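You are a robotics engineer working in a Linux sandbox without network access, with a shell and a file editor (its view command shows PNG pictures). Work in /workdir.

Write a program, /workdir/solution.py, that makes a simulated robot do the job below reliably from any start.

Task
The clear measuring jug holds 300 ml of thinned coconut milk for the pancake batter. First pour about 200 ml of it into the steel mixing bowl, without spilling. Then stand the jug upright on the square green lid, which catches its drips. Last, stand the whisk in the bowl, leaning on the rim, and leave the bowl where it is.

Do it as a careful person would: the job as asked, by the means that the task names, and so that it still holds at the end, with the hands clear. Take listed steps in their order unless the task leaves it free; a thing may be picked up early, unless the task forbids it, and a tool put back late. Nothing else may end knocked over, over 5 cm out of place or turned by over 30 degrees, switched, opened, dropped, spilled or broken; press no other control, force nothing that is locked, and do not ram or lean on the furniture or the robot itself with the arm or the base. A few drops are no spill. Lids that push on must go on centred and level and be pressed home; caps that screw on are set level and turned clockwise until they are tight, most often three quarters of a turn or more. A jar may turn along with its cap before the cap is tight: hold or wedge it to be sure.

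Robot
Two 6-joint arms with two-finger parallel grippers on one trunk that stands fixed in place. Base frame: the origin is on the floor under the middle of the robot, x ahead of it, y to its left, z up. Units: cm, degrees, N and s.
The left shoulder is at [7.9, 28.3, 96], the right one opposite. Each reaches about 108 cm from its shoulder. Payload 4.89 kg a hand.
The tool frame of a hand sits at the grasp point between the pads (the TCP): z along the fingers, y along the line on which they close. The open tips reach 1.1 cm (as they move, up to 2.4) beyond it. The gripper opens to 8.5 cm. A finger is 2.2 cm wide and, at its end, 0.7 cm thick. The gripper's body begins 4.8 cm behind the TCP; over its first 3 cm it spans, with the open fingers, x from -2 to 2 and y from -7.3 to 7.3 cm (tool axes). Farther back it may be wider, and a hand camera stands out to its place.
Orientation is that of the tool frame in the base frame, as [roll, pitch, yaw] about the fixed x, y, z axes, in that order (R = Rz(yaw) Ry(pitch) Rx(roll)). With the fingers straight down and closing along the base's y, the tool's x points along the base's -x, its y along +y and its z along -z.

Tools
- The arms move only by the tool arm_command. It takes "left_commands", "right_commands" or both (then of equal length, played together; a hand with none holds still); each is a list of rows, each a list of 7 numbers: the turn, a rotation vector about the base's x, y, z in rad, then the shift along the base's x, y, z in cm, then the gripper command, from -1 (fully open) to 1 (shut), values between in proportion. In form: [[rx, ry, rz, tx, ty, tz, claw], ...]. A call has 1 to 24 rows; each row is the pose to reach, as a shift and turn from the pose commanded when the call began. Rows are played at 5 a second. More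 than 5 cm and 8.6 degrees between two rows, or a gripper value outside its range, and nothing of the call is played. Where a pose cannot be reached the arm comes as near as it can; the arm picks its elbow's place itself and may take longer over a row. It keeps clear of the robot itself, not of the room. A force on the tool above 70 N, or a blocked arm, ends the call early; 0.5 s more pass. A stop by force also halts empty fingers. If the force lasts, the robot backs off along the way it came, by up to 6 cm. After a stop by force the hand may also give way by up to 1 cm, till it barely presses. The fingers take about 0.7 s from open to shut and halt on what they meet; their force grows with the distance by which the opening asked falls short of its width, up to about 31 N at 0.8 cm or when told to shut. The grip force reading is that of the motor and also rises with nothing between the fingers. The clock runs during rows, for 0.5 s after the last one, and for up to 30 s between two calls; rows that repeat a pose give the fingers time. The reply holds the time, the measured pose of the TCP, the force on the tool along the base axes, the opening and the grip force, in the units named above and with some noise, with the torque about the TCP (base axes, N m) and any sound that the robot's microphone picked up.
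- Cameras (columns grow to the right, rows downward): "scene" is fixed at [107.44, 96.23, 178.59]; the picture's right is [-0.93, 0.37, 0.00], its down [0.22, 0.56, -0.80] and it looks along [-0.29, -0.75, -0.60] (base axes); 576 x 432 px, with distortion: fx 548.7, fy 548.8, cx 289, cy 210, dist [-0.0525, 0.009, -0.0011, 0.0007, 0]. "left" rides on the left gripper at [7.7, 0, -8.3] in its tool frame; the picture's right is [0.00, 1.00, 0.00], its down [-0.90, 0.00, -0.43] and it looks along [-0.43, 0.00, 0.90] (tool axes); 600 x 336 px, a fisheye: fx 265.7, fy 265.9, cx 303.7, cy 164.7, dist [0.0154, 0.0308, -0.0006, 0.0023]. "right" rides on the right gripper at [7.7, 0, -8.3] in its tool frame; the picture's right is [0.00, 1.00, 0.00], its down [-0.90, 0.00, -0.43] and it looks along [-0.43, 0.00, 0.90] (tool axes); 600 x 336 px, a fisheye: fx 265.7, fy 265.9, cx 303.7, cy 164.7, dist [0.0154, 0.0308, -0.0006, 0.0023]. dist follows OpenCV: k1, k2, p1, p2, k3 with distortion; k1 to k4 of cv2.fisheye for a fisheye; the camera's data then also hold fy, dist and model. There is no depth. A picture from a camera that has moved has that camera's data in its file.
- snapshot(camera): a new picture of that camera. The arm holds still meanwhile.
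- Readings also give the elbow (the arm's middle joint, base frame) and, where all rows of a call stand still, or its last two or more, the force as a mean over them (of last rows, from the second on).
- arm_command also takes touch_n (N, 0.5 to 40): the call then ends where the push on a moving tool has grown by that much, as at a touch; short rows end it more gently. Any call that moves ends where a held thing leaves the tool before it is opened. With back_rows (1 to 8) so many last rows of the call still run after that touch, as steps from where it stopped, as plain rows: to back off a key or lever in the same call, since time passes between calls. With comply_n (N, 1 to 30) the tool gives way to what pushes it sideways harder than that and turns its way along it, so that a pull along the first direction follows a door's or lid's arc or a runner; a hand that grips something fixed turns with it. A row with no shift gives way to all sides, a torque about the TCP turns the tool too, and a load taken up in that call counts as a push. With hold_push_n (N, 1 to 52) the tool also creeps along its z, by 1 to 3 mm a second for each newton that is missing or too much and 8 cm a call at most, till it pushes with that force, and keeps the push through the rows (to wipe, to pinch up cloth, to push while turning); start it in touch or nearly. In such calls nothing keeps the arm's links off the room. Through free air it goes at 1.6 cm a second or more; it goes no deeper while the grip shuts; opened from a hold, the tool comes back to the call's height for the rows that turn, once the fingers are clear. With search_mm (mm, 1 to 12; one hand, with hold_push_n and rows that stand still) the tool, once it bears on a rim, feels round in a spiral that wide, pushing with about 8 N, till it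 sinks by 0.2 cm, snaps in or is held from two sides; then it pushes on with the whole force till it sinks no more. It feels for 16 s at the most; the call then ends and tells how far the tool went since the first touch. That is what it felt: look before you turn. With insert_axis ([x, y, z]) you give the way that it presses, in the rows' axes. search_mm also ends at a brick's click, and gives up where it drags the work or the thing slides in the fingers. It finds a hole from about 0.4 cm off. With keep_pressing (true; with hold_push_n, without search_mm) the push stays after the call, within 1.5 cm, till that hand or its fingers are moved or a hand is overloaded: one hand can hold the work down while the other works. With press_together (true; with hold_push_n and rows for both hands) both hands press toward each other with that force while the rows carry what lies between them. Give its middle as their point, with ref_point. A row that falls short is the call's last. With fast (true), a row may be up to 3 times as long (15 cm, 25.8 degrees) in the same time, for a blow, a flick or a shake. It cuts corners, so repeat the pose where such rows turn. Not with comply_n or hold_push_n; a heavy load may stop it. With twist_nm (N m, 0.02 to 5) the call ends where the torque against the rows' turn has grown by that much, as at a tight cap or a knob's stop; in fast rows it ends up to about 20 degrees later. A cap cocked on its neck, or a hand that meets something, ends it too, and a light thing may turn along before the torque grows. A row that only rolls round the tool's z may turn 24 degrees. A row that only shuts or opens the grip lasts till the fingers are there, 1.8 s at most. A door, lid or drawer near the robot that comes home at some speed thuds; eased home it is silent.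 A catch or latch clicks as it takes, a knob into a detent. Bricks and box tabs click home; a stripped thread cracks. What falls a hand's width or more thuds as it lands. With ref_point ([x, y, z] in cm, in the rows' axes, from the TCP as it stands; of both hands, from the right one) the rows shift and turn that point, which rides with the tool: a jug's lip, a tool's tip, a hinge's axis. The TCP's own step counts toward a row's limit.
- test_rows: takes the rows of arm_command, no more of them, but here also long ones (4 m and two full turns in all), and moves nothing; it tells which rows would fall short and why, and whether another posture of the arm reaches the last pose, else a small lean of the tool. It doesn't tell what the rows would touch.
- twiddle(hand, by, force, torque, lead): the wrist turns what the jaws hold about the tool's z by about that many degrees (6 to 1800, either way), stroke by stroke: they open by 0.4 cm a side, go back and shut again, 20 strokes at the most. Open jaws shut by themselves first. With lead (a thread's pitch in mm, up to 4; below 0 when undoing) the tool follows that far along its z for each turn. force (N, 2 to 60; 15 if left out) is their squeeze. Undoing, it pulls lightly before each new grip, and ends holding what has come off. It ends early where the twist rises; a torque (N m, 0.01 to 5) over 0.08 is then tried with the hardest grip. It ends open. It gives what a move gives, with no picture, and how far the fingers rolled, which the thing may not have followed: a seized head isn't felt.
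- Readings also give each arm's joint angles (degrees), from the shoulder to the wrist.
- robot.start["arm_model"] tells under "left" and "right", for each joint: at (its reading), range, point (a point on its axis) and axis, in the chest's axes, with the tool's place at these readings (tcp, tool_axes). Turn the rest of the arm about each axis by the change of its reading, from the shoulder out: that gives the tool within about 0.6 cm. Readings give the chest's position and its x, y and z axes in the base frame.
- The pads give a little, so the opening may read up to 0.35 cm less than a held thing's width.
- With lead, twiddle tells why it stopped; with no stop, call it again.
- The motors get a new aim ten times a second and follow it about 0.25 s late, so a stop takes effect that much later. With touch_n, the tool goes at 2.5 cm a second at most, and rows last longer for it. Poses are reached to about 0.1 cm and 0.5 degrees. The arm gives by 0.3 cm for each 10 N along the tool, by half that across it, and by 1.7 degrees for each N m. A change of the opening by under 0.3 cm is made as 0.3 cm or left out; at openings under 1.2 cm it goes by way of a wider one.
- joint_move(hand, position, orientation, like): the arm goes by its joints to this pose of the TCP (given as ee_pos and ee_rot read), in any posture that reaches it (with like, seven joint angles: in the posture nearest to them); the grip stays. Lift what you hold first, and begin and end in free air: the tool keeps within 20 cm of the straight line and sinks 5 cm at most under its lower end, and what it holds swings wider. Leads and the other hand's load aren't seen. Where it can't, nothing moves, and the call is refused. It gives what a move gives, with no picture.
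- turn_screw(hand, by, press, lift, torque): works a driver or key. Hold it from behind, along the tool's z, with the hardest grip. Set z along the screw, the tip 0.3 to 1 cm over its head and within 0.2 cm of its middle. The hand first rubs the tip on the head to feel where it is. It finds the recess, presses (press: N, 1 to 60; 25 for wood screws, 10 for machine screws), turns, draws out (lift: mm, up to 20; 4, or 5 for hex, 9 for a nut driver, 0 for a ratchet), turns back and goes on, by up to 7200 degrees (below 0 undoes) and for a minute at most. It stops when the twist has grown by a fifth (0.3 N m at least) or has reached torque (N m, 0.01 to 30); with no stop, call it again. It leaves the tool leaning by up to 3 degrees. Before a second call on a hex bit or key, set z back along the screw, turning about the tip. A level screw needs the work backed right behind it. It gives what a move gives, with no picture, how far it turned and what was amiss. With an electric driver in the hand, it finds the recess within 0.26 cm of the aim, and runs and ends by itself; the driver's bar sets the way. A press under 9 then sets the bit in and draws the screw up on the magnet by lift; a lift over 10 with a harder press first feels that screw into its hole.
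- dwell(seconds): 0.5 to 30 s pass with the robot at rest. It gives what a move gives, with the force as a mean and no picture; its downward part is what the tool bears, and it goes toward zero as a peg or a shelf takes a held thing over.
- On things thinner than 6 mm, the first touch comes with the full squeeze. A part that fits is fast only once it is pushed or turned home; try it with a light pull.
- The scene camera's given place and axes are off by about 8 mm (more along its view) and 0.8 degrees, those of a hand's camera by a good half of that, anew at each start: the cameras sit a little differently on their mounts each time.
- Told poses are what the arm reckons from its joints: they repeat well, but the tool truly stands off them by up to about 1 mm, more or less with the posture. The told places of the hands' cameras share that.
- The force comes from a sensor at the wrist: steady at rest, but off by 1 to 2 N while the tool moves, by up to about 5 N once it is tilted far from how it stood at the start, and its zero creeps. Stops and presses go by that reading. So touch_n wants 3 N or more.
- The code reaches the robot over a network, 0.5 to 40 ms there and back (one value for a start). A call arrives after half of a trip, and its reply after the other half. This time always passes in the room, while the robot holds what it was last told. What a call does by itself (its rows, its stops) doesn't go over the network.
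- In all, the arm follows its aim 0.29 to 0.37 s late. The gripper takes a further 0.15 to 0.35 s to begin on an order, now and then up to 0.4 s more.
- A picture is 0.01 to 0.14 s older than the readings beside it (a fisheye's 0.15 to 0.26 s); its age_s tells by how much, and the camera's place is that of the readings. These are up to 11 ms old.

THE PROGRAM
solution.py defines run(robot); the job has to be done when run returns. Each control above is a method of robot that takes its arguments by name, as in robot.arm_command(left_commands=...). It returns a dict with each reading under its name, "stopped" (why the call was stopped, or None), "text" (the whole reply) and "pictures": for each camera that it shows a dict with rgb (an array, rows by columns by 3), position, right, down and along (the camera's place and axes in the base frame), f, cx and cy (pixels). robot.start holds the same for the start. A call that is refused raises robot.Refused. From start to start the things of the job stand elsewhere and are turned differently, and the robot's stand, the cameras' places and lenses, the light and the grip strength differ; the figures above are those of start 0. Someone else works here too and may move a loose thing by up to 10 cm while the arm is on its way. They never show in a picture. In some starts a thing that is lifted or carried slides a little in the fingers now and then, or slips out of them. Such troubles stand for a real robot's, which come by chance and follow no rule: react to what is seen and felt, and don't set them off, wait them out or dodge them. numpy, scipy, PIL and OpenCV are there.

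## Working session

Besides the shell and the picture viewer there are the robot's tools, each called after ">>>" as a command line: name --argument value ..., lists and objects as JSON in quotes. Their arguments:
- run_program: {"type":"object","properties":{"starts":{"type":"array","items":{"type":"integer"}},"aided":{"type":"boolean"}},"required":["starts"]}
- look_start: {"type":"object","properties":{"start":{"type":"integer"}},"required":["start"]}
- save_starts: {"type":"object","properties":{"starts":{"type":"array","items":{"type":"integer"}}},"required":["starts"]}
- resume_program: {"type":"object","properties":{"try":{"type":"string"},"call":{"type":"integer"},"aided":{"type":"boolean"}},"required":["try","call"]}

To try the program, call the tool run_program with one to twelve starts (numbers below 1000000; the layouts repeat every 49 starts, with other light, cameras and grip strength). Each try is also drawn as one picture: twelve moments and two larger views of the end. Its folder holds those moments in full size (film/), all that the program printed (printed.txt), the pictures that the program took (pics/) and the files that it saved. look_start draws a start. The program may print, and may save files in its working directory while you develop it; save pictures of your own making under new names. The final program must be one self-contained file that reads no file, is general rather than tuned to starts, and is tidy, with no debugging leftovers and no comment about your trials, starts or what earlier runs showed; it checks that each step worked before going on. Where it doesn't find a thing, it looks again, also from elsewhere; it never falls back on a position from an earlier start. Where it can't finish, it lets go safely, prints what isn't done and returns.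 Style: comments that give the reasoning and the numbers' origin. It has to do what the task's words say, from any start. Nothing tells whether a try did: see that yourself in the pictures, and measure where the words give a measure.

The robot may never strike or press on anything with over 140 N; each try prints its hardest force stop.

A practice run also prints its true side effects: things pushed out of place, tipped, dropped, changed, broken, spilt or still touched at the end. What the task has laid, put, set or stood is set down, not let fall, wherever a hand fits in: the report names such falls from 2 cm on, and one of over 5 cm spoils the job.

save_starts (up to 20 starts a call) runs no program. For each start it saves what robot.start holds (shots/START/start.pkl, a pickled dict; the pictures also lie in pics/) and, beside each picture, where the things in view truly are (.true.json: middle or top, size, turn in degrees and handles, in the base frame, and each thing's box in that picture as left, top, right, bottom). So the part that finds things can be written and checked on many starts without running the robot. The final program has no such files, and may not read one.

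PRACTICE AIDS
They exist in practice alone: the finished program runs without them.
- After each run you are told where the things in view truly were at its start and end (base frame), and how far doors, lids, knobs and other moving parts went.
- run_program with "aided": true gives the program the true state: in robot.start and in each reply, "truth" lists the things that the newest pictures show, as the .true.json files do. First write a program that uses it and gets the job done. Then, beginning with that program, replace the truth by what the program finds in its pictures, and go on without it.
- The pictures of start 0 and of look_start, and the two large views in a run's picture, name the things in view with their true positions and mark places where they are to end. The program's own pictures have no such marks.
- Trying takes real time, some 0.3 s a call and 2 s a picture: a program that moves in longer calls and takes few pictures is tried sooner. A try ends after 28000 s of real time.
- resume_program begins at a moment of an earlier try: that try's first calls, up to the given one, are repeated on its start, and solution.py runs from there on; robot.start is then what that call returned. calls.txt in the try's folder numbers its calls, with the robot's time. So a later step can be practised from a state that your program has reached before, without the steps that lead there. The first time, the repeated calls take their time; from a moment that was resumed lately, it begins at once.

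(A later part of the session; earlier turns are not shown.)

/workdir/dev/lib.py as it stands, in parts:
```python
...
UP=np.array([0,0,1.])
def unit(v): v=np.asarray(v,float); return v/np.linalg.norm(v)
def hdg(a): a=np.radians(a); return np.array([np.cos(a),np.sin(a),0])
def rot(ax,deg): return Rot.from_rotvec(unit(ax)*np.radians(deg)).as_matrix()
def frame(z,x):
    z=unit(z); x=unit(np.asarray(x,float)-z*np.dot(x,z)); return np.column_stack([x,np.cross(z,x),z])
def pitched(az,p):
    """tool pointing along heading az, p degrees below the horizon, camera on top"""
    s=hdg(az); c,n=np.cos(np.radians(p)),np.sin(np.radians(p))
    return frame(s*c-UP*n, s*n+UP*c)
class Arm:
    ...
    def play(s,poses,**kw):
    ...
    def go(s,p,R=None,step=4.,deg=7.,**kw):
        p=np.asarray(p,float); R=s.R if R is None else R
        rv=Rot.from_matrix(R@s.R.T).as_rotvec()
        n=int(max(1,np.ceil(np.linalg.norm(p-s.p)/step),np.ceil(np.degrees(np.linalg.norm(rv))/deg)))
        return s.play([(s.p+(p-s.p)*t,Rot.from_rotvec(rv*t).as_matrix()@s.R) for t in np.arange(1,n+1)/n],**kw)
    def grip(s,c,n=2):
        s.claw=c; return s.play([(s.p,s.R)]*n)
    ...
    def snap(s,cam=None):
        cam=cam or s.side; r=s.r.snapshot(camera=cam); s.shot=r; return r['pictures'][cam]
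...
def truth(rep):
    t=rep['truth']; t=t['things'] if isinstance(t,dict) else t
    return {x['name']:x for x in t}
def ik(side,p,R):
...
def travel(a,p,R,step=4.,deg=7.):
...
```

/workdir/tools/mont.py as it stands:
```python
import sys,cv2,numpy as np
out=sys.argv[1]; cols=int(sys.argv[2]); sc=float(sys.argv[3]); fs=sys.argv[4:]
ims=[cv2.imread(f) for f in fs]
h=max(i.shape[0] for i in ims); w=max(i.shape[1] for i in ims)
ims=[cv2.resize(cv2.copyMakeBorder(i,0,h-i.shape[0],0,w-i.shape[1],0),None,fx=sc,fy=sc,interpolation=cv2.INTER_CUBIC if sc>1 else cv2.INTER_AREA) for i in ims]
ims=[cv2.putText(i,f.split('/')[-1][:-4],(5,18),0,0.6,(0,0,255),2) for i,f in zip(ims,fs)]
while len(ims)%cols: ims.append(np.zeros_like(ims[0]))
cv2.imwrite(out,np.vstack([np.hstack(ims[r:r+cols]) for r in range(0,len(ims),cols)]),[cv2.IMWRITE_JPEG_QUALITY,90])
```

View /workdir/v/a.jpg

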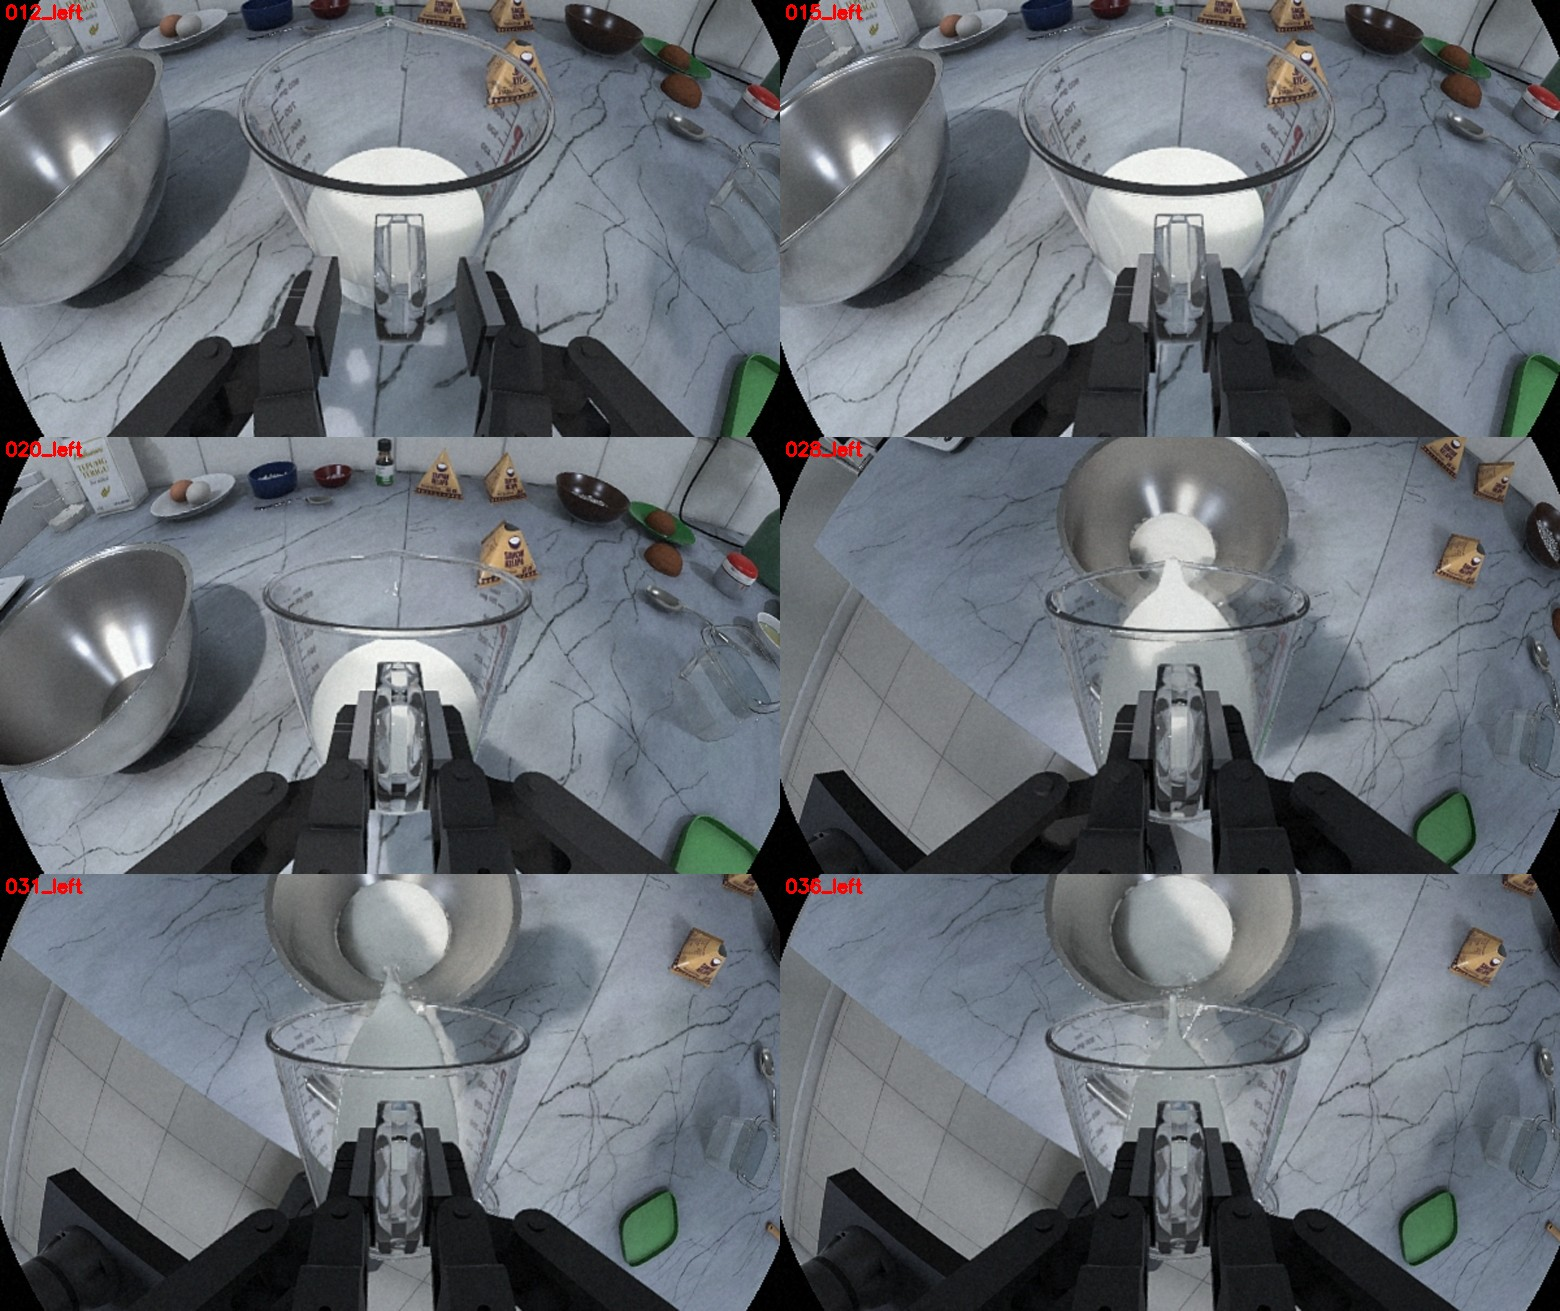

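View /workdir/v/b.jpg

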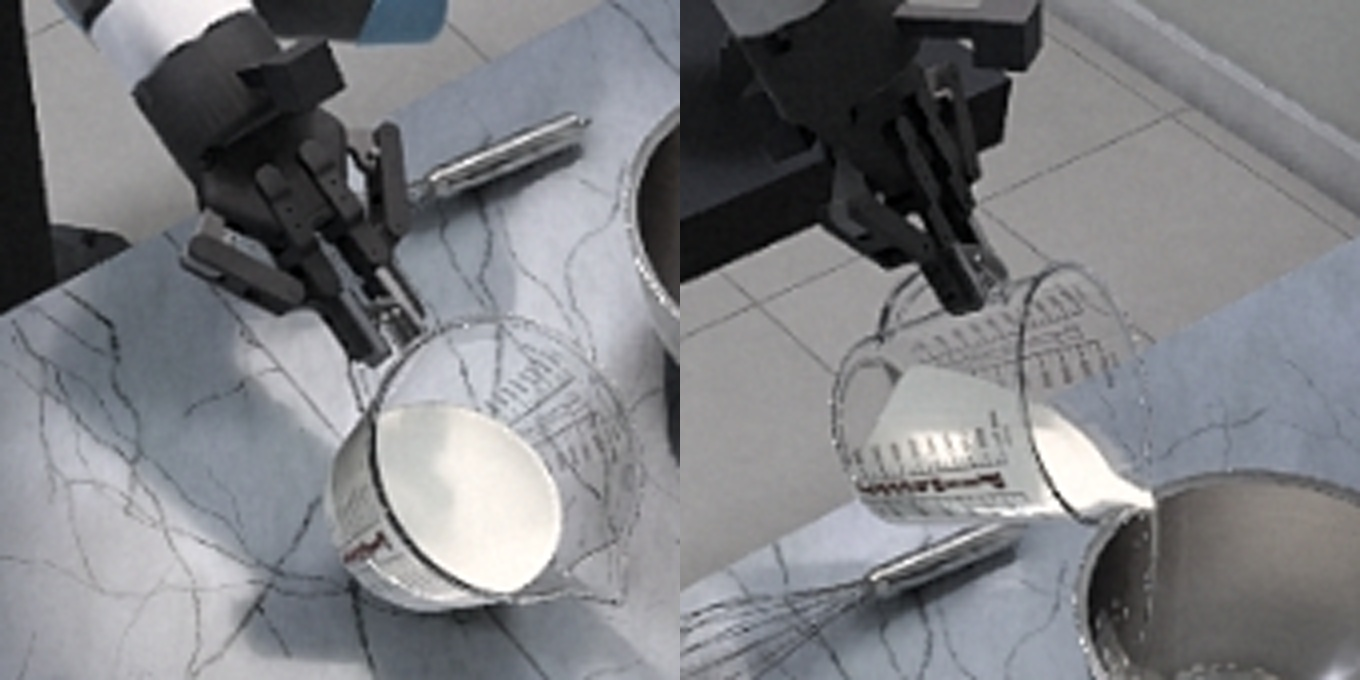

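```bash
cd /workdir; cat > dev/e4.py <<'E'
def jugpose(rep):
    jug=truth(rep)['measuring jug']; az=jug['yaw']+180; s=hdg(az)
    return np.array(jug['centre'])*[1,1,0]+[0,0,80]+.35*s,az,s,jug
def run(robot):
    a=Arm(robot,'left')
    travel(a,[58,0,112],pitched(4,60)); a.snap()
    for PT,r,z in ((25,8.4,9.6),(25,8.3,8.6),(25,8.1,7.6),(35,8.35,9.2),(35,8.2,8.4),(45,8.2,9.2),(45,8.1,8.4),(60,7.9,9.2),(60,7.8,8.2),(15,8.3,9.0)):
        J,az,s,jug=jugpose(a.last)
        H=J-r*s+UP*z; R=pitched(az,PT)
        a.claw=.3; a.go(H-R[:,2]*5,R); a.go(H,R,step=1); J1,az1,_,j1=jugpose(a.last); a.grip(1,4);  J2,az2,_,j2=jugpose(a.last)
        f=a.last['left_wrist_force']
        a.go(H+[0,0,4],step=1); j3=jugpose(a.last)[3]; a.last=robot.dwell(seconds=4); j4=jugpose(a.last)[3]
        print(PT,r,z,'push',np.round([(J1-J)@s,(J2-J)@s],2),'tilt',j1['tilt'],j2['tilt'],j3['tilt'],j4['tilt'],'foot',j4['foot_top_z'],'w',a.last['left_gripper_width'],a.last['left_grip_force'],f)
        a.go(H,step=1); a.grip(.3,3); a.go(H-R[:,2]*5,R,step=2)
        J,az,s,jug=jugpose(a.last); print('   after',J,az,jug['tilt'])
E
cat dev/lib.py dev/e4.py > solution.py
```

```text
(no output)
```

>>> run_program --starts '[34]' --aided true

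```text
start 34: the program ran to its end; ended at 167 s after 83 calls; force stops 0; side effects: none; picture: runs/009_start34/film.png
truly, at the start (base frame, cm): measuring jug middle [76.5, -5.4, 86.3], turned -176.0 degrees; steel mixing bowl middle [75.5, 20.0, 85.7], turned -82.0 degrees; green tub lid middle [61.4, -33.0, 80.5], turned 52.0 degrees; whisk middle [54.7, 7.6, 82.7], turned -95.0 degrees; mixing bowl top [75.5, 20.0, 80.4], turned -82.0 degrees
truly, at the end (base frame, cm): measuring jug middle [76.9, -5.4, 86.3], turned -175.0 degrees; steel mixing bowl middle [75.5, 20.0, 85.7], turned -82.0 degrees; green tub lid middle [61.4, -33.0, 80.5], turned 52.0 degrees; whisk middle [57.3, 7.4, 82.6], turned -83.0 degrees; mixing bowl top [75.5, 20.0, 80.4], turned -82.0 degrees; square tub middle [79.5, -39.5, 84.1], turned -82.0 degrees; open coconut milk pack middle [100.4, -17.0, 83.2], turned -68.0 degrees
25 8.4 9.6 push [0.  0.1] tilt 0 0 1 2 foot [83.5, 96.6] w 1.43 36.1 [-0.4, 2.9, -0.9]
   after [76.94914742 -5.37558523 80.        ] 4.0 0
25 8.3 8.6 push [0.  0.1] tilt 0 0 0 0 foot [83.8, 96.6] w 1.43 35.8 [-1.7, 1.9, -1.5]
   after [77.04914742 -5.37558523 80.        ] 4.0 0
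25 8.1 7.6 push [0.  0.1] tilt 0 0 19 19 foot [78.6, 96.4] w 1.43 35.1 [-0.9, 2.3, -1.0]
   after [77.14914742 -5.37558523 80.        ] 4.0 0
35 8.35 9.2 push [0. 0.] tilt 0 0 15 20 foot [78.6, 96.5] w 1.43 35.5 [-0.5, 2.1, -0.8]
   after [77.04914742 -5.27558523 80.        ] 4.0 0
35 8.2 8.4 push [0.  0.1] tilt 0 0 18 18 foot [79.0, 96.4] w 1.43 36.2 [-0.1, 2.2, -1.2]
   after [77.04914742 -5.27558523 80.        ] 4.0 0
45 8.2 9.2 push [0. 0.] tilt 0 0 2 2 foot [83.4, 96.7] w 1.43 35.4 [0.2, 1.7, -1.0]
   after [77.04914742 -5.27558523 80.        ] 4.0 0
45 8.1 8.4 push [0. 0.] tilt 0 0 1 2 foot [83.5, 96.6] w 1.43 35.6 [-0.5, 1.6, -1.2]
   after [76.94914742 -5.27558523 80.        ] 4.0 0
60 7.9 9.2 push [0. 0.] tilt 0 0 4 4 foot [82.6, 96.6] w 1.43 35.8 [0.6, 0.9, -0.6]
   after [76.84914742 -5.27558523 80.        ] 4.0 0
60 7.8 8.2 push [0. 0.] tilt 0 0 6 6 foot [82.1, 96.6] w 1.43 35.4 [0.1, 0.8, -0.3]
   after [76.74914742 -5.27558523 80.        ] 4.0 0
STOP stopped in row 6 (left hand): the arm was blocked (forearm on something outside); the commanded pose is now the measured one
15 8.3 9.0 push [ 0.   -0.01] tilt 0 0 13 13 foot [79.0, 95.5] w 1.48 35.7 [-1.5, 1.6, -1.7]
STOP stopped in row 4 (left hand): the arm was blocked (forearm on something outside); the commanded pose is now the measured one
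   after [77.24866814 -5.36949549 80.        ] 5.0 0
```

```bash
cd /workdir; cat > dev/e5.py <<'E'
def jugpose(rep):
    jug=truth(rep)['measuring jug']; az=jug['yaw']+180; s=hdg(az)
    return np.array(jug['centre'])*[1,1,0]+[0,0,80]+.35*s,az,s,jug
def run(robot):
    a=Arm(robot,'left')
    travel(a,[58,0,112],pitched(4,60)); a.snap()
    for c in (1,.72):
     for PT in (25,30):
      for z in (8.2,8.6,9.0,9.4,9.8,10.3):
       for r in (8.15,8.5):
        J,az,s,jug=jugpose(a.last); r=r+(z-8.6)*.08
        H=J-r*s+UP*z; R=pitched(az,PT)
        a.claw=.3; a.go(H-R[:,2]*3,R); a.go(H,R,step=1.5); J1,az1,_,j1=jugpose(a.last); a.grip(c,4);  J2,az2,_,j2=jugpose(a.last)
        a.go(H+[0,0,3],step=1); j3=jugpose(a.last)[3]; a.last=robot.dwell(seconds=2); j4=jugpose(a.last)[3]
        print(c,PT,z,round(r,2),'push',np.round((J2-J)@s,1),'tilt',j2['tilt'],j3['tilt'],j4['tilt'],'w',a.last['left_gripper_width'],a.last['left_grip_force'])
        a.go(H,step=1); a.grip(.3,3)
        J,az,s,jug=jugpose(a.last)
        if J[0]>79:
            a.grip(1,4); a.go(a.p-3*s,step=.5); a.grip(.3,3)
        a.go(a.p-R[:,2]*3,R,step=2)
E
cat dev/lib.py dev/e5.py > solution.py
```

```text
(no output)
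```

>>> run_program --starts '[34]' --aided true

```text
start 34: the program ran to its end; ended at 599 s after 390 calls; force stops 0; side effects: none; picture: runs/010_start34/film.png
truly, at the start (base frame, cm): measuring jug middle [76.5, -5.4, 86.3], turned -176.0 degrees; steel mixing bowl middle [75.5, 20.0, 85.7], turned -82.0 degrees; green tub lid middle [61.4, -33.0, 80.5], turned 52.0 degrees; whisk middle [54.7, 7.6, 82.7], turned -95.0 degrees; mixing bowl top [75.5, 20.0, 80.4], turned -82.0 degrees
truly, at the end (base frame, cm): measuring jug middle [75.8, -5.7, 86.3], turned -168.0 degrees; steel mixing bowl middle [75.5, 20.0, 85.7], turned -82.0 degrees; green tub lid middle [61.4, -33.0, 80.5], turned 52.0 degrees; whisk middle [56.4, 7.5, 82.6], turned -91.0 degrees; mixing bowl top [75.5, 20.0, 80.4], turned -82.0 degrees; square tub middle [79.5, -39.5, 84.1], turned -82.0 degrees; open coconut milk pack middle [100.4, -17.0, 83.2], turned -68.0 degrees
1 25 8.2 8.12 push 0.2 tilt 0 13 14 w 1.43 36.3
1 25 8.2 8.47 push 0.0 tilt 0 14 14 w 1.43 35.6
1 25 8.6 8.15 push 0.3 tilt 0 0 0 w 1.43 35.7
1 25 8.6 8.5 push 0.0 tilt 0 1 1 w 1.43 36.3
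1 25 9.0 8.18 push 0.2 tilt 0 1 1 w 1.43 35.9
1 25 9.0 8.53 push -0.0 tilt 0 14 14 w 1.43 35.8
1 25 9.4 8.21 push 0.2 tilt 0 14 14 w 1.43 36.3
1 25 9.4 8.56 push 0.0 tilt 0 14 14 w 1.43 35.6
1 25 9.8 8.25 push 0.2 tilt 0 3 5 w 1.43 36.3
1 25 9.8 8.6 push 0.0 tilt 0 13 13 w 1.43 35.8
1 25 10.3 8.29 push 0.2 tilt 0 0 0 w 1.48 35.7
1 25 10.3 8.64 push 0.0 tilt 0 3 5 w 1.48 36.2
1 30 8.2 8.12 push 0.2 tilt 0 13 14 w 1.43 35.7
1 30 8.2 8.47 push 0.0 tilt 0 14 14 w 1.48 35.8
1 30 8.6 8.15 push 0.1 tilt 0 1 1 w 1.43 35.7
1 30 8.6 8.5 push 0.0 tilt 0 1 2 w 1.43 36.1
1 30 9.0 8.18 push 0.2 tilt 0 0 0 w 1.43 35.9
1 30 9.0 8.53 push 0.0 tilt 0 14 14 w 1.43 35.6
1 30 9.4 8.21 push 0.2 tilt 0 1 2 w 1.43 35.4
1 30 9.4 8.56 push 0.0 tilt 0 14 14 w 1.43 35.3
1 30 9.8 8.25 push 0.2 tilt 0 1 1 w 1.43 35.7
1 30 9.8 8.6 push 0.0 tilt 0 14 15 w 1.43 35.7
1 30 10.3 8.29 push 0.2 tilt 0 1 1 w 1.48 35.8
1 30 10.3 8.64 push 0.0 tilt 0 8 8 w 1.48 35.9
0.72 25 8.2 8.12 push 0.2 tilt 0 10 10 w 1.43 19.7
0.72 25 8.2 8.47 push 0.0 tilt 0 13 13 w 1.43 20.1
0.72 25 8.6 8.15 push 0.2 tilt 0 14 14 w 1.43 21.6
0.72 25 8.6 8.5 push 0.0 tilt 0 14 14 w 1.43 20.3
0.72 25 9.0 8.18 push 0.2 tilt 0 14 14 w 1.43 20.1
0.72 25 9.0 8.53 push 0.0 tilt 0 14 14 w 1.43 20.8
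0.72 25 9.4 8.21 push 0.2 tilt 0 14 14 w 1.43 21.0
0.72 25 9.4 8.56 push 0.0 tilt 0 14 14 w 1.43 20.5
0.72 25 9.8 8.25 push 0.2 tilt 0 14 15 w 1.43 19.9
0.72 25 9.8 8.6 push 0.0 tilt 0 15 15 w 1.43 20.2
0.72 25 10.3 8.29 push 0.2 tilt 0 16 16 w 1.48 19.2
0.72 25 10.3 8.64 push 0.0 tilt 0 16 17 w 1.48 20.6
0.72 30 8.2 8.12 push 0.1 tilt 0 14 14 w 1.43 20.4
0.72 30 8.2 8.47 push 0.0 tilt 0 14 14 w 1.48 19.2
0.72 30 8.6 8.15 push 0.2 tilt 0 13 13 w 1.43 19.6
0.72 30 8.6 8.5 push 0.0 tilt 0 14 14 w 1.43 20.3
0.72 30 9.0 8.18 push 0.2 tilt 0 14 14 w 1.43 20.7
0.72 30 9.0 8.53 push 0.0 tilt 0 14 14 w 1.43 20.5
0.72 30 9.4 8.21 push 0.2 tilt 0 14 14 w 1.43 19.8
0.72 30 9.4 8.56 push 0.0 tilt 0 14 14 w 1.43 19.8
0.72 30 9.8 8.25 push 0.2 tilt 0 14 14 w 1.43 19.4
0.72 30 9.8 8.6 push 0.0 tilt 0 14 14 w 1.43 20.0
0.72 30 10.3 8.29 push 0.2 tilt 0 16 16 w 1.48 19.8
0.72 30 10.3 8.64 push 0.0 tilt 0 15 16 w 1.48 19.8
```

```bash
cd /workdir; cat > dev/e6.py <<'E'
def jugpose(rep):
    jug=truth(rep)['measuring jug']; az=jug['yaw']+180; s=hdg(az)
    return np.array(jug['centre'])*[1,1,0]+[0,0,80]+.35*s,az,s,jug
def rimpose(J,ang,lean,z,flip,taper=4.5):
    e=hdg(ang); t=np.cross(UP,e); w=unit(UP+np.tan(np.radians(taper))*e)
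    zt=-w*np.cos(np.radians(lean))+t*np.sin(np.radians(lean))
    x=(t*np.cos(np.radians(lean))+w*np.sin(np.radians(lean)))*flip
    return J+e*(6.1+(z-11.5)*.08)+UP*z,frame(zt,x)
def run(robot):
    a=Arm(robot,'left')
    travel(a,[58,0,112],pitched(-90,90)); a.snap()
    for rel,lean,z,flip,c in ((90,0,11.3,1,1),(90,0,12,1,1),(90,0,10.3,1,1),(90,-30,11.3,1,1),(90,-45,11.6,1,1),(135,0,11.3,1,1),(-90,0,11.3,-1,1),(-90,30,11.3,-1,1),(-135,0,11.3,-1,1)):
        J,az,s,jug=jugpose(a.last)
        H,R=rimpose(J,az+rel,lean,z,flip)
        print(ik('left',H,R))
        a.claw=.3; travel(a,H+UP*8,R); a.go(H,R,step=1.5); a.snap(); a.grip(c,4);  J2,az2,_,j2=jugpose(a.last)
        a.go(H+[0,0,4],step=1); j3=jugpose(a.last)[3]; a.last=robot.dwell(seconds=2); j4=jugpose(a.last)[3]
        print(rel,lean,z,'push',np.round((J2-J),1),az2-az,'tilt',j2['tilt'],j3['tilt'],j4['tilt'],j4['foot_top_z'],'w',a.last['left_gripper_width'],a.last['left_grip_force'])
        a.snap()
        n=np.cross(UP,s); a.go(H+[0,0,9],step=1.5)
        a.go(a.p,rot(n,40)@R,deg=3); a.last=robot.dwell(seconds=3); j5=jugpose(a.last)[3]; a.snap()
        a.go(a.p,R,deg=3); a.go(H+[0,0,4],step=1.5); j6=jugpose(a.last)[3]
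        print('    at 40:',j5['tilt'],'back',j6['tilt'],j6['foot_top_z'],np.round(np.array(j6['centre'])-j4['centre'],1))
        a.go(H,step=1); a.grip(.3,3)
        a.go(a.p+UP*8,R,step=2)
E
cat dev/lib.py dev/e6.py > solution.py
```

```text
(no output)
```

>>> run_program --starts '[34]' --aided true

```text
start 34: the program ran to its end; ended at 259 s after 146 calls; force stops 0; side effects: none; picture: runs/011_start34/film.png
truly, at the start (base frame, cm): measuring jug middle [76.5, -5.4, 86.3], turned -176.0 degrees; steel mixing bowl middle [75.5, 20.0, 85.7], turned -82.0 degrees; green tub lid middle [61.4, -33.0, 80.5], turned 52.0 degrees; whisk middle [54.7, 7.6, 82.7], turned -95.0 degrees; mixing bowl top [75.5, 20.0, 80.4], turned -82.0 degrees
truly, at the end (base frame, cm): measuring jug middle [87.0, -1.8, 86.3], turned 176.0 degrees; steel mixing bowl middle [75.5, 20.0, 85.7], turned -82.0 degrees; green tub lid middle [61.4, -33.0, 80.5], turned 52.0 degrees; whisk middle [54.7, 7.6, 82.7], turned -95.0 degrees; mixing bowl top [75.5, 20.0, 80.4], turned -82.0 degrees; open coconut milk pack middle [100.4, -17.0, 83.2], turned -68.0 degrees; square tub middle [79.5, -39.5, 84.1], turned -82.0 degrees; teaspoon middle [114.0, 14.0, 80.7], turned -86.0 degrees; lid middle [123.0, -0.5, 87.4], turned -90.0 degrees; sealed coconut milk pack middle [122.6, -10.8, 84.0], turned -102.0 degrees; pasta pandan bottle middle [123.0, -0.5, 84.0], turned -90.0 degrees; spoon middle [92.5, -46.5, 80.9], turned 60.0 degrees
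lt 1 3 3 [83.2, 96.9] w 0.44 32.9
    at 40: 33 back 7 [83.0, 98.2] [0.7 0.4 0.5]
(array([25.1, 76.3,  0. ,  0. , 72.7, 92.8, 52.2]), np.float64(84.4), array([ 74.6,  -4.9, 116. ]))
-90 0 11.3 push [-0.6  0.4  0. ] 4.0 tilt 3 9 9 [82.0, 96.7] w 0.47 34.1
    at 40: 10 back 42 [78.8, 102.0] [3.3 1.8 1. ]
SHORT [82.77393048 -7.46198702 91.3       ] time: 196.7
left_ee_pos: [81.91, -7.06, 91.98]
left_ee_rot: [-176.7, 47.7, -152.2]
left_wrist_force: [0.1, -2.7, 9.2]
left_ft_torque: [0.18, -0.25, -0.16]
left_gripper_width: 0.47
left_grip_force: 33.5
left_joint angles: [33.9, 58.1, 0.0, 55.0, 143.8, 128.5, 49.3]
left_elbow: [35.49, 21.28, 118.51]
right_ee_pos: [51.68, -21.73, 116.61]
right_ee_rot: [-180.0, 0.0, 180.0]
right_wrist_force: [0.5, 0.2, 0.0]
right_ft_torque: [-0.04, 0.08, 0.0]
right_gripper_width: 8.53
right_grip_force: 0.0
right_joint angles: [8.4, -1.3, 0.0, 87.9, 86.6, 90.0, 8.4]
right_elbow: [4.9, -41.51, 138.51]
left joints allow a turn about the tool's z of: [220.0, -120.0]
chest position: [-0.03, -0.01, 96.0]
chest axes: [[1.0, 0.0, 0.0003], [0.0, 1.0, 0.0001], [-0.0003, -0.0001, 1.0]]
SHORT [81.91 -7.06 99.98] time: 201.4
left_ee_pos: [82.02, -6.85, 97.06]
left_ee_rot: [177.6, 10.9, -153.1]
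left_wrist_force: [-0.1, -0.3, -0.7]
left_ft_torque: [0.08, -0.03, 0.01]
left_gripper_width: 2.99
left_grip_force: 0.2
left_joint angles: [26.9, 71.6, 0.0, 2.6, 78.7, 100.2, 53.7]
left_elbow: [41.58, 23.11, 109.39]
left hand out of reach, approached as far as the arm can: row 6 (row 6: joint 3 at its end (1 is at the shoulder); short by 0.9 cm and 5.0 degrees)
right_ee_pos: [51.73, -21.72, 116.6]
right_ee_rot: [-180.0, 0.0, 180.0]
right_wrist_force: [0.8, 0.1, -0.3]
right_ft_torque: [-0.03, 0.12, 0.01]
right_gripper_width: 8.53
right_grip_force: 0.0
right_joint angles: [8.4, -1.3, 0.0, 87.9, 86.6, 90.0, 8.4]
right_elbow: [4.92, -41.4, 138.5]
left joints allow a turn about the tool's z of: [220.0, -120.0]
chest position: [0.01, 0.0, 96.0]
chest axes: [[1.0, 0.0, -0.0001], [0.0, 1.0, 0.0], [0.0001, 0.0, 1.0]]
(array([ 29.6,  65.5,   0. ,  30.9, 114. , 115.1,  44.4]), np.float64(78.7), array([ 66.9,  -8. , 109.2]))
-90 30 11.3 push [-0.1  0.1  0. ] 1.0 tilt 0 2 2 [83.5, 96.7] w 0.6 34.5
    at 40: 5 back 35 [80.2, 101.3] [2.6 1.1 0.7]
(array([ 24.3,  74.6,   0. ,   3.9,  80. ,  94.2, -20.7]), np.float64(81.7), array([ 72.8,  -2.9, 115.1]))
-135 0 11.3 push [-0.4  0.1  0. ] 4.0 tilt 1 2 2 [83.6, 96.7] w 0.65 35.4
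    at 40: 35 back 5 [83.0, 97.5] [0.3 0.  0.1]
```

```bash
cd /workdir; grep -v '^left\|^right\|^chest' runs/011_start34/printed.txt | cut -c1-150; python3 tools/mont.py v/a.jpg 3 0.9 $(ls runs/011_start34/pics/*left.png | tail -n +3| head -12)
```

```text
(array([ 19.7,  47.7,   0. ,  56.3, 105.8,  85.9,  23.8]), np.float64(72.1), array([ 66.9,   6. , 115.1]))
90 0 11.3 push [-0.1 -0.2  0. ] -1.0 tilt 1 3 3 [83.3, 96.7] w 0.36 32.1
    at 40: 18 back 22 [80.5, 99.6] [1.8 0.2 0.1]
(array([ 19.1,  48. ,   0. ,  54.9, 105.7,  86.5,  38.2]), np.float64(72.5), array([ 67.6,   6.5, 115.6]))
90 0 12 push [-0.2 -0.   0. ] -2.0 tilt 0 2 2 [83.5, 96.6] w 0.44 33.8
    at 40: 39 back 2 [83.6, 96.7] [ 0.  -0.1  0. ]
(array([ 19. ,  48.8,   0. ,  56.1, 107.4,  86.3,  35. ]), np.float64(72.1), array([ 67.7,   6.6, 114. ]))
90 0 10.3 push [-0.4 -0.   0. ] -3.0 tilt 0 2 2 [83.6, 96.7] w 0.52 34.4
    at 40: 39 back 2 [83.6, 96.8] [0.  0.  0.1]
(array([ 24.1,  41.9,   0. ,  78.7, 147.6, 104.3,  34.8]), np.float64(63.2), array([ 57.3,   4.4, 107.7]))
90 -30 11.3 push [-0.7 -0.1  0. ] -6.0 tilt 2 6 5 [82.3, 96.9] w 0.88 36.3
    at 40: 34 back 7 [82.1, 97.4] [0.4 0.  0.1]
(array([ 26.7,  43.9,   0. ,  84.3, 166.9, 115.4,  34.5]), np.float64(60.6), array([ 53.8,   3. , 102.4]))
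90 -45 11.6 push [-0.7 -0.4  0. ] -7.0 tilt 5 7 7 [81.3, 96.7] w 0.75 35.7
    at 40: 34 back 7 [81.4, 96.7] [ 0.  -0.1  0. ]
SHORT [77.65720731  2.59046161 91.6       ] time: 140.8
SHORT [ 77.3    2.88 100.63] time: 144.9
(array([ 22. ,  44.5,   0. ,  62.9, 111.8,  89.7,  86. ]), np.float64(69.7), array([ 63.3,   4.4, 114.6]))
135 0 11.3 push [-0.1 -0.1  0. ] -2.0 tilt 1 3 3 [83.2, 96.9] w 0.44 32.9
    at 40: 33 back 7 [83.0, 98.2] [0.7 0.4 0.5]
(array([25.1, 76.3,  0. ,  0. , 72.7, 92.8, 52.2]), np.float64(84.4), array([ 74.6,  -4.9, 116. ]))
-90 0 11.3 push [-0.6  0.4  0. ] 4.0 tilt 3 9 9 [82.0, 96.7] w 0.47 34.1
    at 40: 10 back 42 [78.8, 102.0] [3.3 1.8 1. ]
SHORT [82.77393048 -7.46198702 91.3       ] time: 196.7
SHORT [81.91 -7.06 99.98] time: 201.4
(array([ 29.6,  65.5,   0. ,  30.9, 114. , 115.1,  44.4]), np.float64(78.7), array([ 66.9,  -8. , 109.2]))
-90 30 11.3 push [-0.1  0.1  0. ] 1.0 tilt 0 2 2 [83.5, 96.7] w 0.6 34.5
    at 40: 5 back 35 [80.2, 101.3] [2.6 1.1 0.7]
(array([ 24.3,  74.6,   0. ,   3.9,  80. ,  94.2, -20.7]), np.float64(81.7), array([ 72.8,  -2.9, 115.1]))
-135 0 11.3 push [-0.4  0.1  0. ] 4.0 tilt 1 2 2 [83.6, 96.7] w 0.65 35.4
    at 40: 35 back 5 [83.0, 97.5] [0.3 0.  0.1]
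```

View /workdir/v/a.jpg

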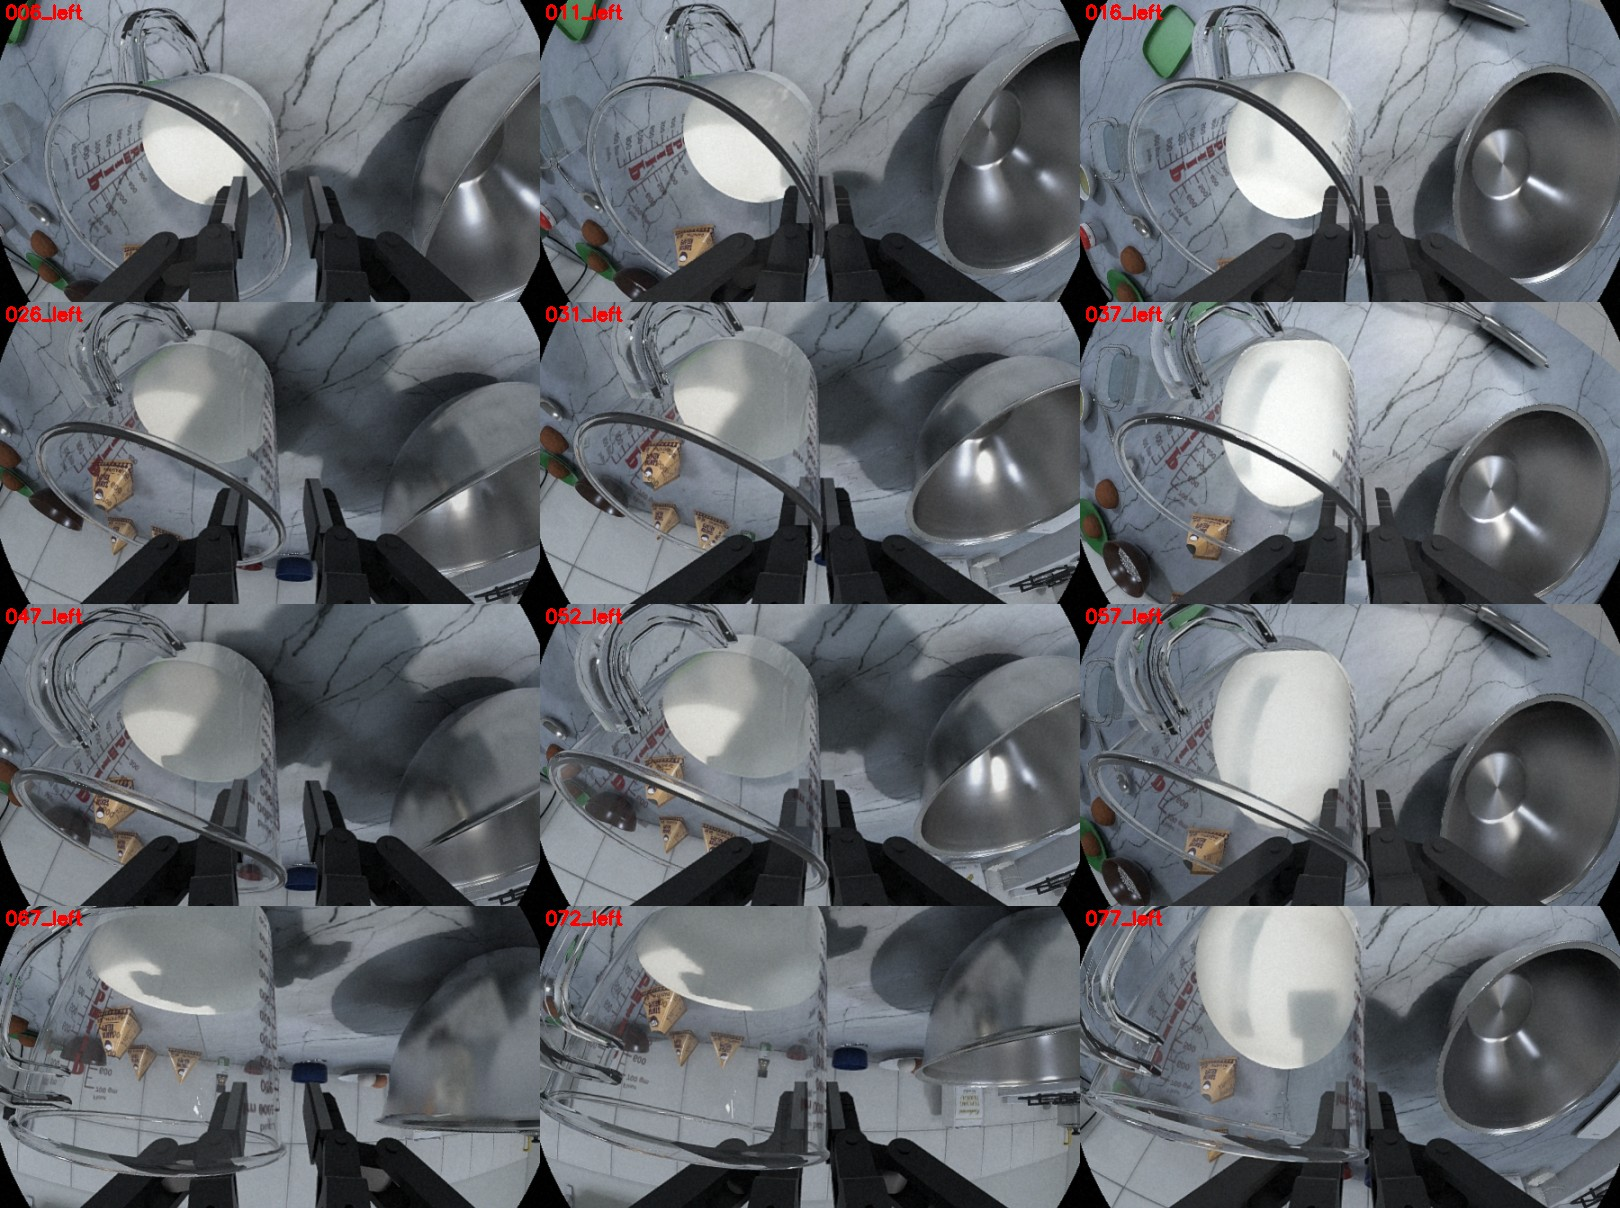

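```bash
cd /workdir; cat > dev/e7.py <<'E'
def jugpose(rep):
    jug=truth(rep)['measuring jug']; az=jug['yaw']+180; s=hdg(az)
    return np.array(jug['centre'])*[1,1,0]+[0,0,80]+.35*s,az,s,jug
def run(robot):
    a=Arm(robot,'left')
    travel(a,[58,0,112],pitched(4,60)); a.snap()
    for PT in (35,30):
      for z in (9.2,9.7,10.2,10.7):
       for r in (8.4,8.8,9.2):
        J,az,s,jug=jugpose(a.last); n=np.cross(UP,s)
        H=J-r*s+UP*z; R=pitched(az,PT); E=J+4.6*s
        a.claw=.3; a.go(H-R[:,2]*3,R); a.go(H,R,step=1.5); a.grip(.72,4);  J2,az2,_,j2=jugpose(a.last)
        arc=[(E+rot(n,t)@(H-E),R) for t in range(5,PT+1,5)]
        a.play(arc); j3=jugpose(a.last)[3]
        a.go(a.p+UP*2,step=1); j4=jugpose(a.last)[3]
        top=a.p.copy()
        if j4['tilt']<PT+12:
            a.go(top+UP*7,pitched(az,0),deg=4); a.last=robot.dwell(seconds=3); j5=jugpose(a.last)[3]; a.snap()
            a.go(top,R,deg=4)
        else: j5=dict(tilt=None,yaw=None)
        print(PT,z,r,'push',np.round((J2-J)@s,1),'tilt',j3['tilt'],j4['tilt'],'level:',j5['tilt'],'w',a.last['left_gripper_width'],a.last['left_grip_force'],end=' ')
        a.play(arc[::-1]+[(H,R)]); j6=jugpose(a.last)[3]; a.grip(.3,3)
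        J7,az7,s,jug=jugpose(a.last); print('down tilt',j6['tilt'],jug['tilt'],'moved',np.round(J7-J,1)[:2],az7-az)
        if abs(J7[0]-76.8)>1.5:
            a.grip(1,4); a.go(a.p+(76.8-J7[0])*s,step=.5); a.grip(.3,3)
        a.go(a.p-R[:,2]*3,R,step=2)
E
cat dev/lib.py dev/e7.py > solution.py
```

```text
(no output)
```

>>> run_program --starts '[34]' --aided true

```text
start 34: the program crashed; ended at 125 s after 70 calls; force stops 1, the hardest at 85 N; side effects: jug tipped; spilled 293 ml or g; something was spilt; picture: runs/012_start34/film.png
truly, at the start (base frame, cm): measuring jug middle [76.5, -5.4, 86.3], turned -176.0 degrees; steel mixing bowl middle [75.5, 20.0, 85.7], turned -82.0 degrees; green tub lid middle [61.4, -33.0, 80.5], turned 52.0 degrees; whisk middle [54.7, 7.6, 82.7], turned -95.0 degrees; mixing bowl top [75.5, 20.0, 80.4], turned -82.0 degrees
truly, at the end (base frame, cm): measuring jug middle [75.8, 0.6, 86.0], turned 110.0 degrees; steel mixing bowl middle [75.5, 20.1, 85.7], turned -82.0 degrees; green tub lid middle [61.4, -33.0, 80.5], turned 52.0 degrees; whisk middle [54.7, 7.6, 82.7], turned -95.0 degrees; mixing bowl top [75.5, 20.1, 80.4], turned -82.0 degrees; open coconut milk pack middle [100.4, -17.0, 83.2], turned -68.0 degrees; square tub middle [79.5, -39.5, 84.1], turned -82.0 degrees
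.99
left_grip_force: 0.1
left_joint angles: [28.3, 38.6, 0.0, 106.2, 199.3, 96.3, -175.3]
left_elbow: [29.0, 28.8, 129.21]
left hand out of reach, approached as far as the arm can: row 2 (row 2: joint 6 at its end (1 is at the shoulder); short by 1.0 cm and 4.0 degrees)
right_ee_pos: [51.71, -21.7, 116.59]
right_ee_rot: [-180.0, 0.0, 180.0]
right_wrist_force: [-0.1, 0.1, 0.1]
right_ft_torque: [-0.02, 0.0, 0.0]
right_gripper_width: 8.53
right_grip_force: 0.0
right_joint angles: [8.4, -1.3, 0.0, 87.9, 86.6, 90.0, 8.4]
right_elbow: [4.9, -41.42, 138.49]
left joints allow a turn about the tool's z of: [0.0, -350.0]
chest position: [-0.0, 0.0, 96.0]
chest axes: [[1.0, 0.0, 0.0], [0.0, 1.0, 0.0], [0.0, 0.0, 1.0]]
stops so far: 1, the hardest at 85 N
SHORT [73.04673785  8.1645256  90.2       ] time: 123.2
left_ee_pos: [66.59, -2.64, 91.41]
left_ee_rot: [178.9, -54.6, -20.0]
left_wrist_force: [-0.8, 1.3, -0.4]
left_ft_torque: [-0.13, -0.15, -0.12]
left_gripper_width: 2.99
left_grip_force: 0.0
left_joint angles: [27.9, 38.4, 0.0, 106.4, 199.3, 95.3, -175.4]
left_elbow: [29.01, 29.01, 129.3]
left hand out of reach, approached as far as the arm can: row 1 (row 1: joint 6 at its end (1 is at the shoulder); short by 1.3 cm and 5.0 degrees)
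right_ee_pos: [51.71, -21.69, 116.59]
right_ee_rot: [-180.0, 0.0, 180.0]
right_wrist_force: [-0.1, 0.2, -0.1]
right_ft_torque: [-0.03, 0.0, -0.01]
right_gripper_width: 8.53
right_grip_force: 0.0
right_joint angles: [8.4, -1.3, 0.0, 87.9, 86.6, 90.0, 8.4]
right_elbow: [4.9, -41.42, 138.49]
left joints allow a turn about the tool's z of: [0.0, -350.0]
chest position: [-0.0, 0.01, 96.0]
chest axes: [[1.0, 0.0, 0.0], [0.0, 1.0, -0.0001], [0.0, 0.0001, 1.0]]
stops so far: 1, the hardest at 85 N
Traceback (most recent call last):
  File "solution.py", line 85, in run
    a.play(arc); j3=jugpose(a.last)[3]
    ~~~~~~^^^^^
  File "solution.py", line 23, in play
    s.last=s.r.arm_command(**{s.side+'_commands':rows},**kw)
           ~~~~~~~~~~~~~~~^^^^^^^^^^^^^^^^^^^^^^^^^^^^^^^^^^
Refused: row 1 steps farther than a row can; nothing moved
```

```bash
cd /workdir; grep -v '^left\|^right\|^chest' runs/012_start34/printed.txt | cut -c1-170 | head -12
```

```text
35 9.2 8.4 push 0.0 tilt 31 38 level: 20 w 1.43 20.8 down tilt 2 0 moved [-0.2 -0.1] 1.0
35 9.2 8.8 push 0.0 tilt 31 47 level: None w 1.48 18.2 down tilt 2 0 moved [-0.4 -0.1] 0.0
35 9.2 9.2 push 0.0 tilt 34 52 level: None w 1.51 19.3 down tilt 2 0 moved [-0.5 -0.1] 0.0
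35 9.7 8.4 push 0.0 tilt 29 40 level: 29 w 1.48 19.9 down tilt 10 0 moved [-0.2 -0. ] -1.0
35 9.7 8.8 push 0.0 tilt 30 31 level: 45 w 1.48 18.7 STOP stopped in row 8 (left hand): the force on the tool passed its limit at 85 N (the readings are from after the st
down tilt 76 76 moved [-5.9 -0.5] 344.0
35 9.7 9.2 push -2.2 tilt 83 83 level: None w 1.2 0.1 down tilt 83 83 moved [-0.7  7.8] -59.0
SHORT [72.20623835 10.47377899 91.92072931] time: 122.3
stops so far: 1, the hardest at 85 N
SHORT [73.04673785  8.1645256  90.2       ] time: 123.2
stops so far: 1, the hardest at 85 N
Traceback (most recent call last):
```

```bash
cd /workdir; cat > dev/e8.py <<'E'
def jugpose(rep):
    jug=truth(rep)['measuring jug']; az=jug['yaw']+180; s=hdg(az)
    return np.array(jug['centre'])*[1,1,0]+[0,0,80]+.35*s,az,s,jug
def rimpose(J,ang,lean,z,flip,taper=4.5):
    e=hdg(ang); t=np.cross(UP,e); w=unit(UP+np.tan(np.radians(taper))*e)
    zt=-w*np.cos(np.radians(lean))+t*np.sin(np.radians(lean))
    x=(t*np.cos(np.radians(lean))+w*np.sin(np.radians(lean)))*flip
    return J+e*(6.0+(z-11.)*.08)+UP*z-.5*zt,frame(zt,x)
def run(robot):
    a=Arm(robot,'right')
    travel(a,[58,-10,112],pitched(90,90)); a.snap()
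    for c in (.93,1):
      for rel,lean,z in ((157,0,11),(-157,0,11),(157,0,10.3),(157,-20,11),(-157,-20,11),(155,-30,11),(-155,-30,11),('h',60,9.0),('h',70,9.0)):
        J,az,s,jug=jugpose(a.last); n=np.cross(UP,s)
        if rel=='h':
            H=J-(7.75 if lean==60 else 7.6)*s+UP*z; R=pitched(az,lean)@rot(UP,180); cc=1 if c==1 else .72
        else:
            H,R=rimpose(J,az+rel,lean,z,-1); cc=c
        a.claw=.4; travel(a,H-R[:,2]*8,R); a.go(H,R,step=1.5); a.snap(); a.grip(cc,4);  J2,az2,_,j2=jugpose(a.last)
        a.go(H+[0,0,4],step=1); j3=jugpose(a.last)[3]; a.last=robot.dwell(seconds=2); j4=jugpose(a.last)[3]
        print(c,rel,lean,z,'push',np.round((J2-J),1)[:2],az2-az,'tilt',j2['tilt'],j3['tilt'],j4['tilt'],'w',a.last['right_gripper_width'],a.last['right_grip_force'],end=' ')
        if j4['tilt']<12:
            a.go(H+[-10,-8,12],step=2.5)
            a.go(a.p,rot(n,42)@R,deg=4); a.last=robot.dwell(seconds=3); j5=jugpose(a.last)[3]; a.snap()
            a.go(a.p,R,deg=4); a.go(H+[0,0,8],step=2.5); a.go(H+[0,0,4],step=1.5); j6=jugpose(a.last)[3]
            print('| at 42:',j5['tilt'],'back',j6['tilt'],np.round(np.array(j6['centre'])-j4['centre'],1),end='')
        print()
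        a.go(H,step=1); a.grip(.4,3)
        a.go(a.p-R[:,2]*8,R,step=2)
E
cat dev/lib.py dev/e8.py > solution.py
```

```text
(no output)
```

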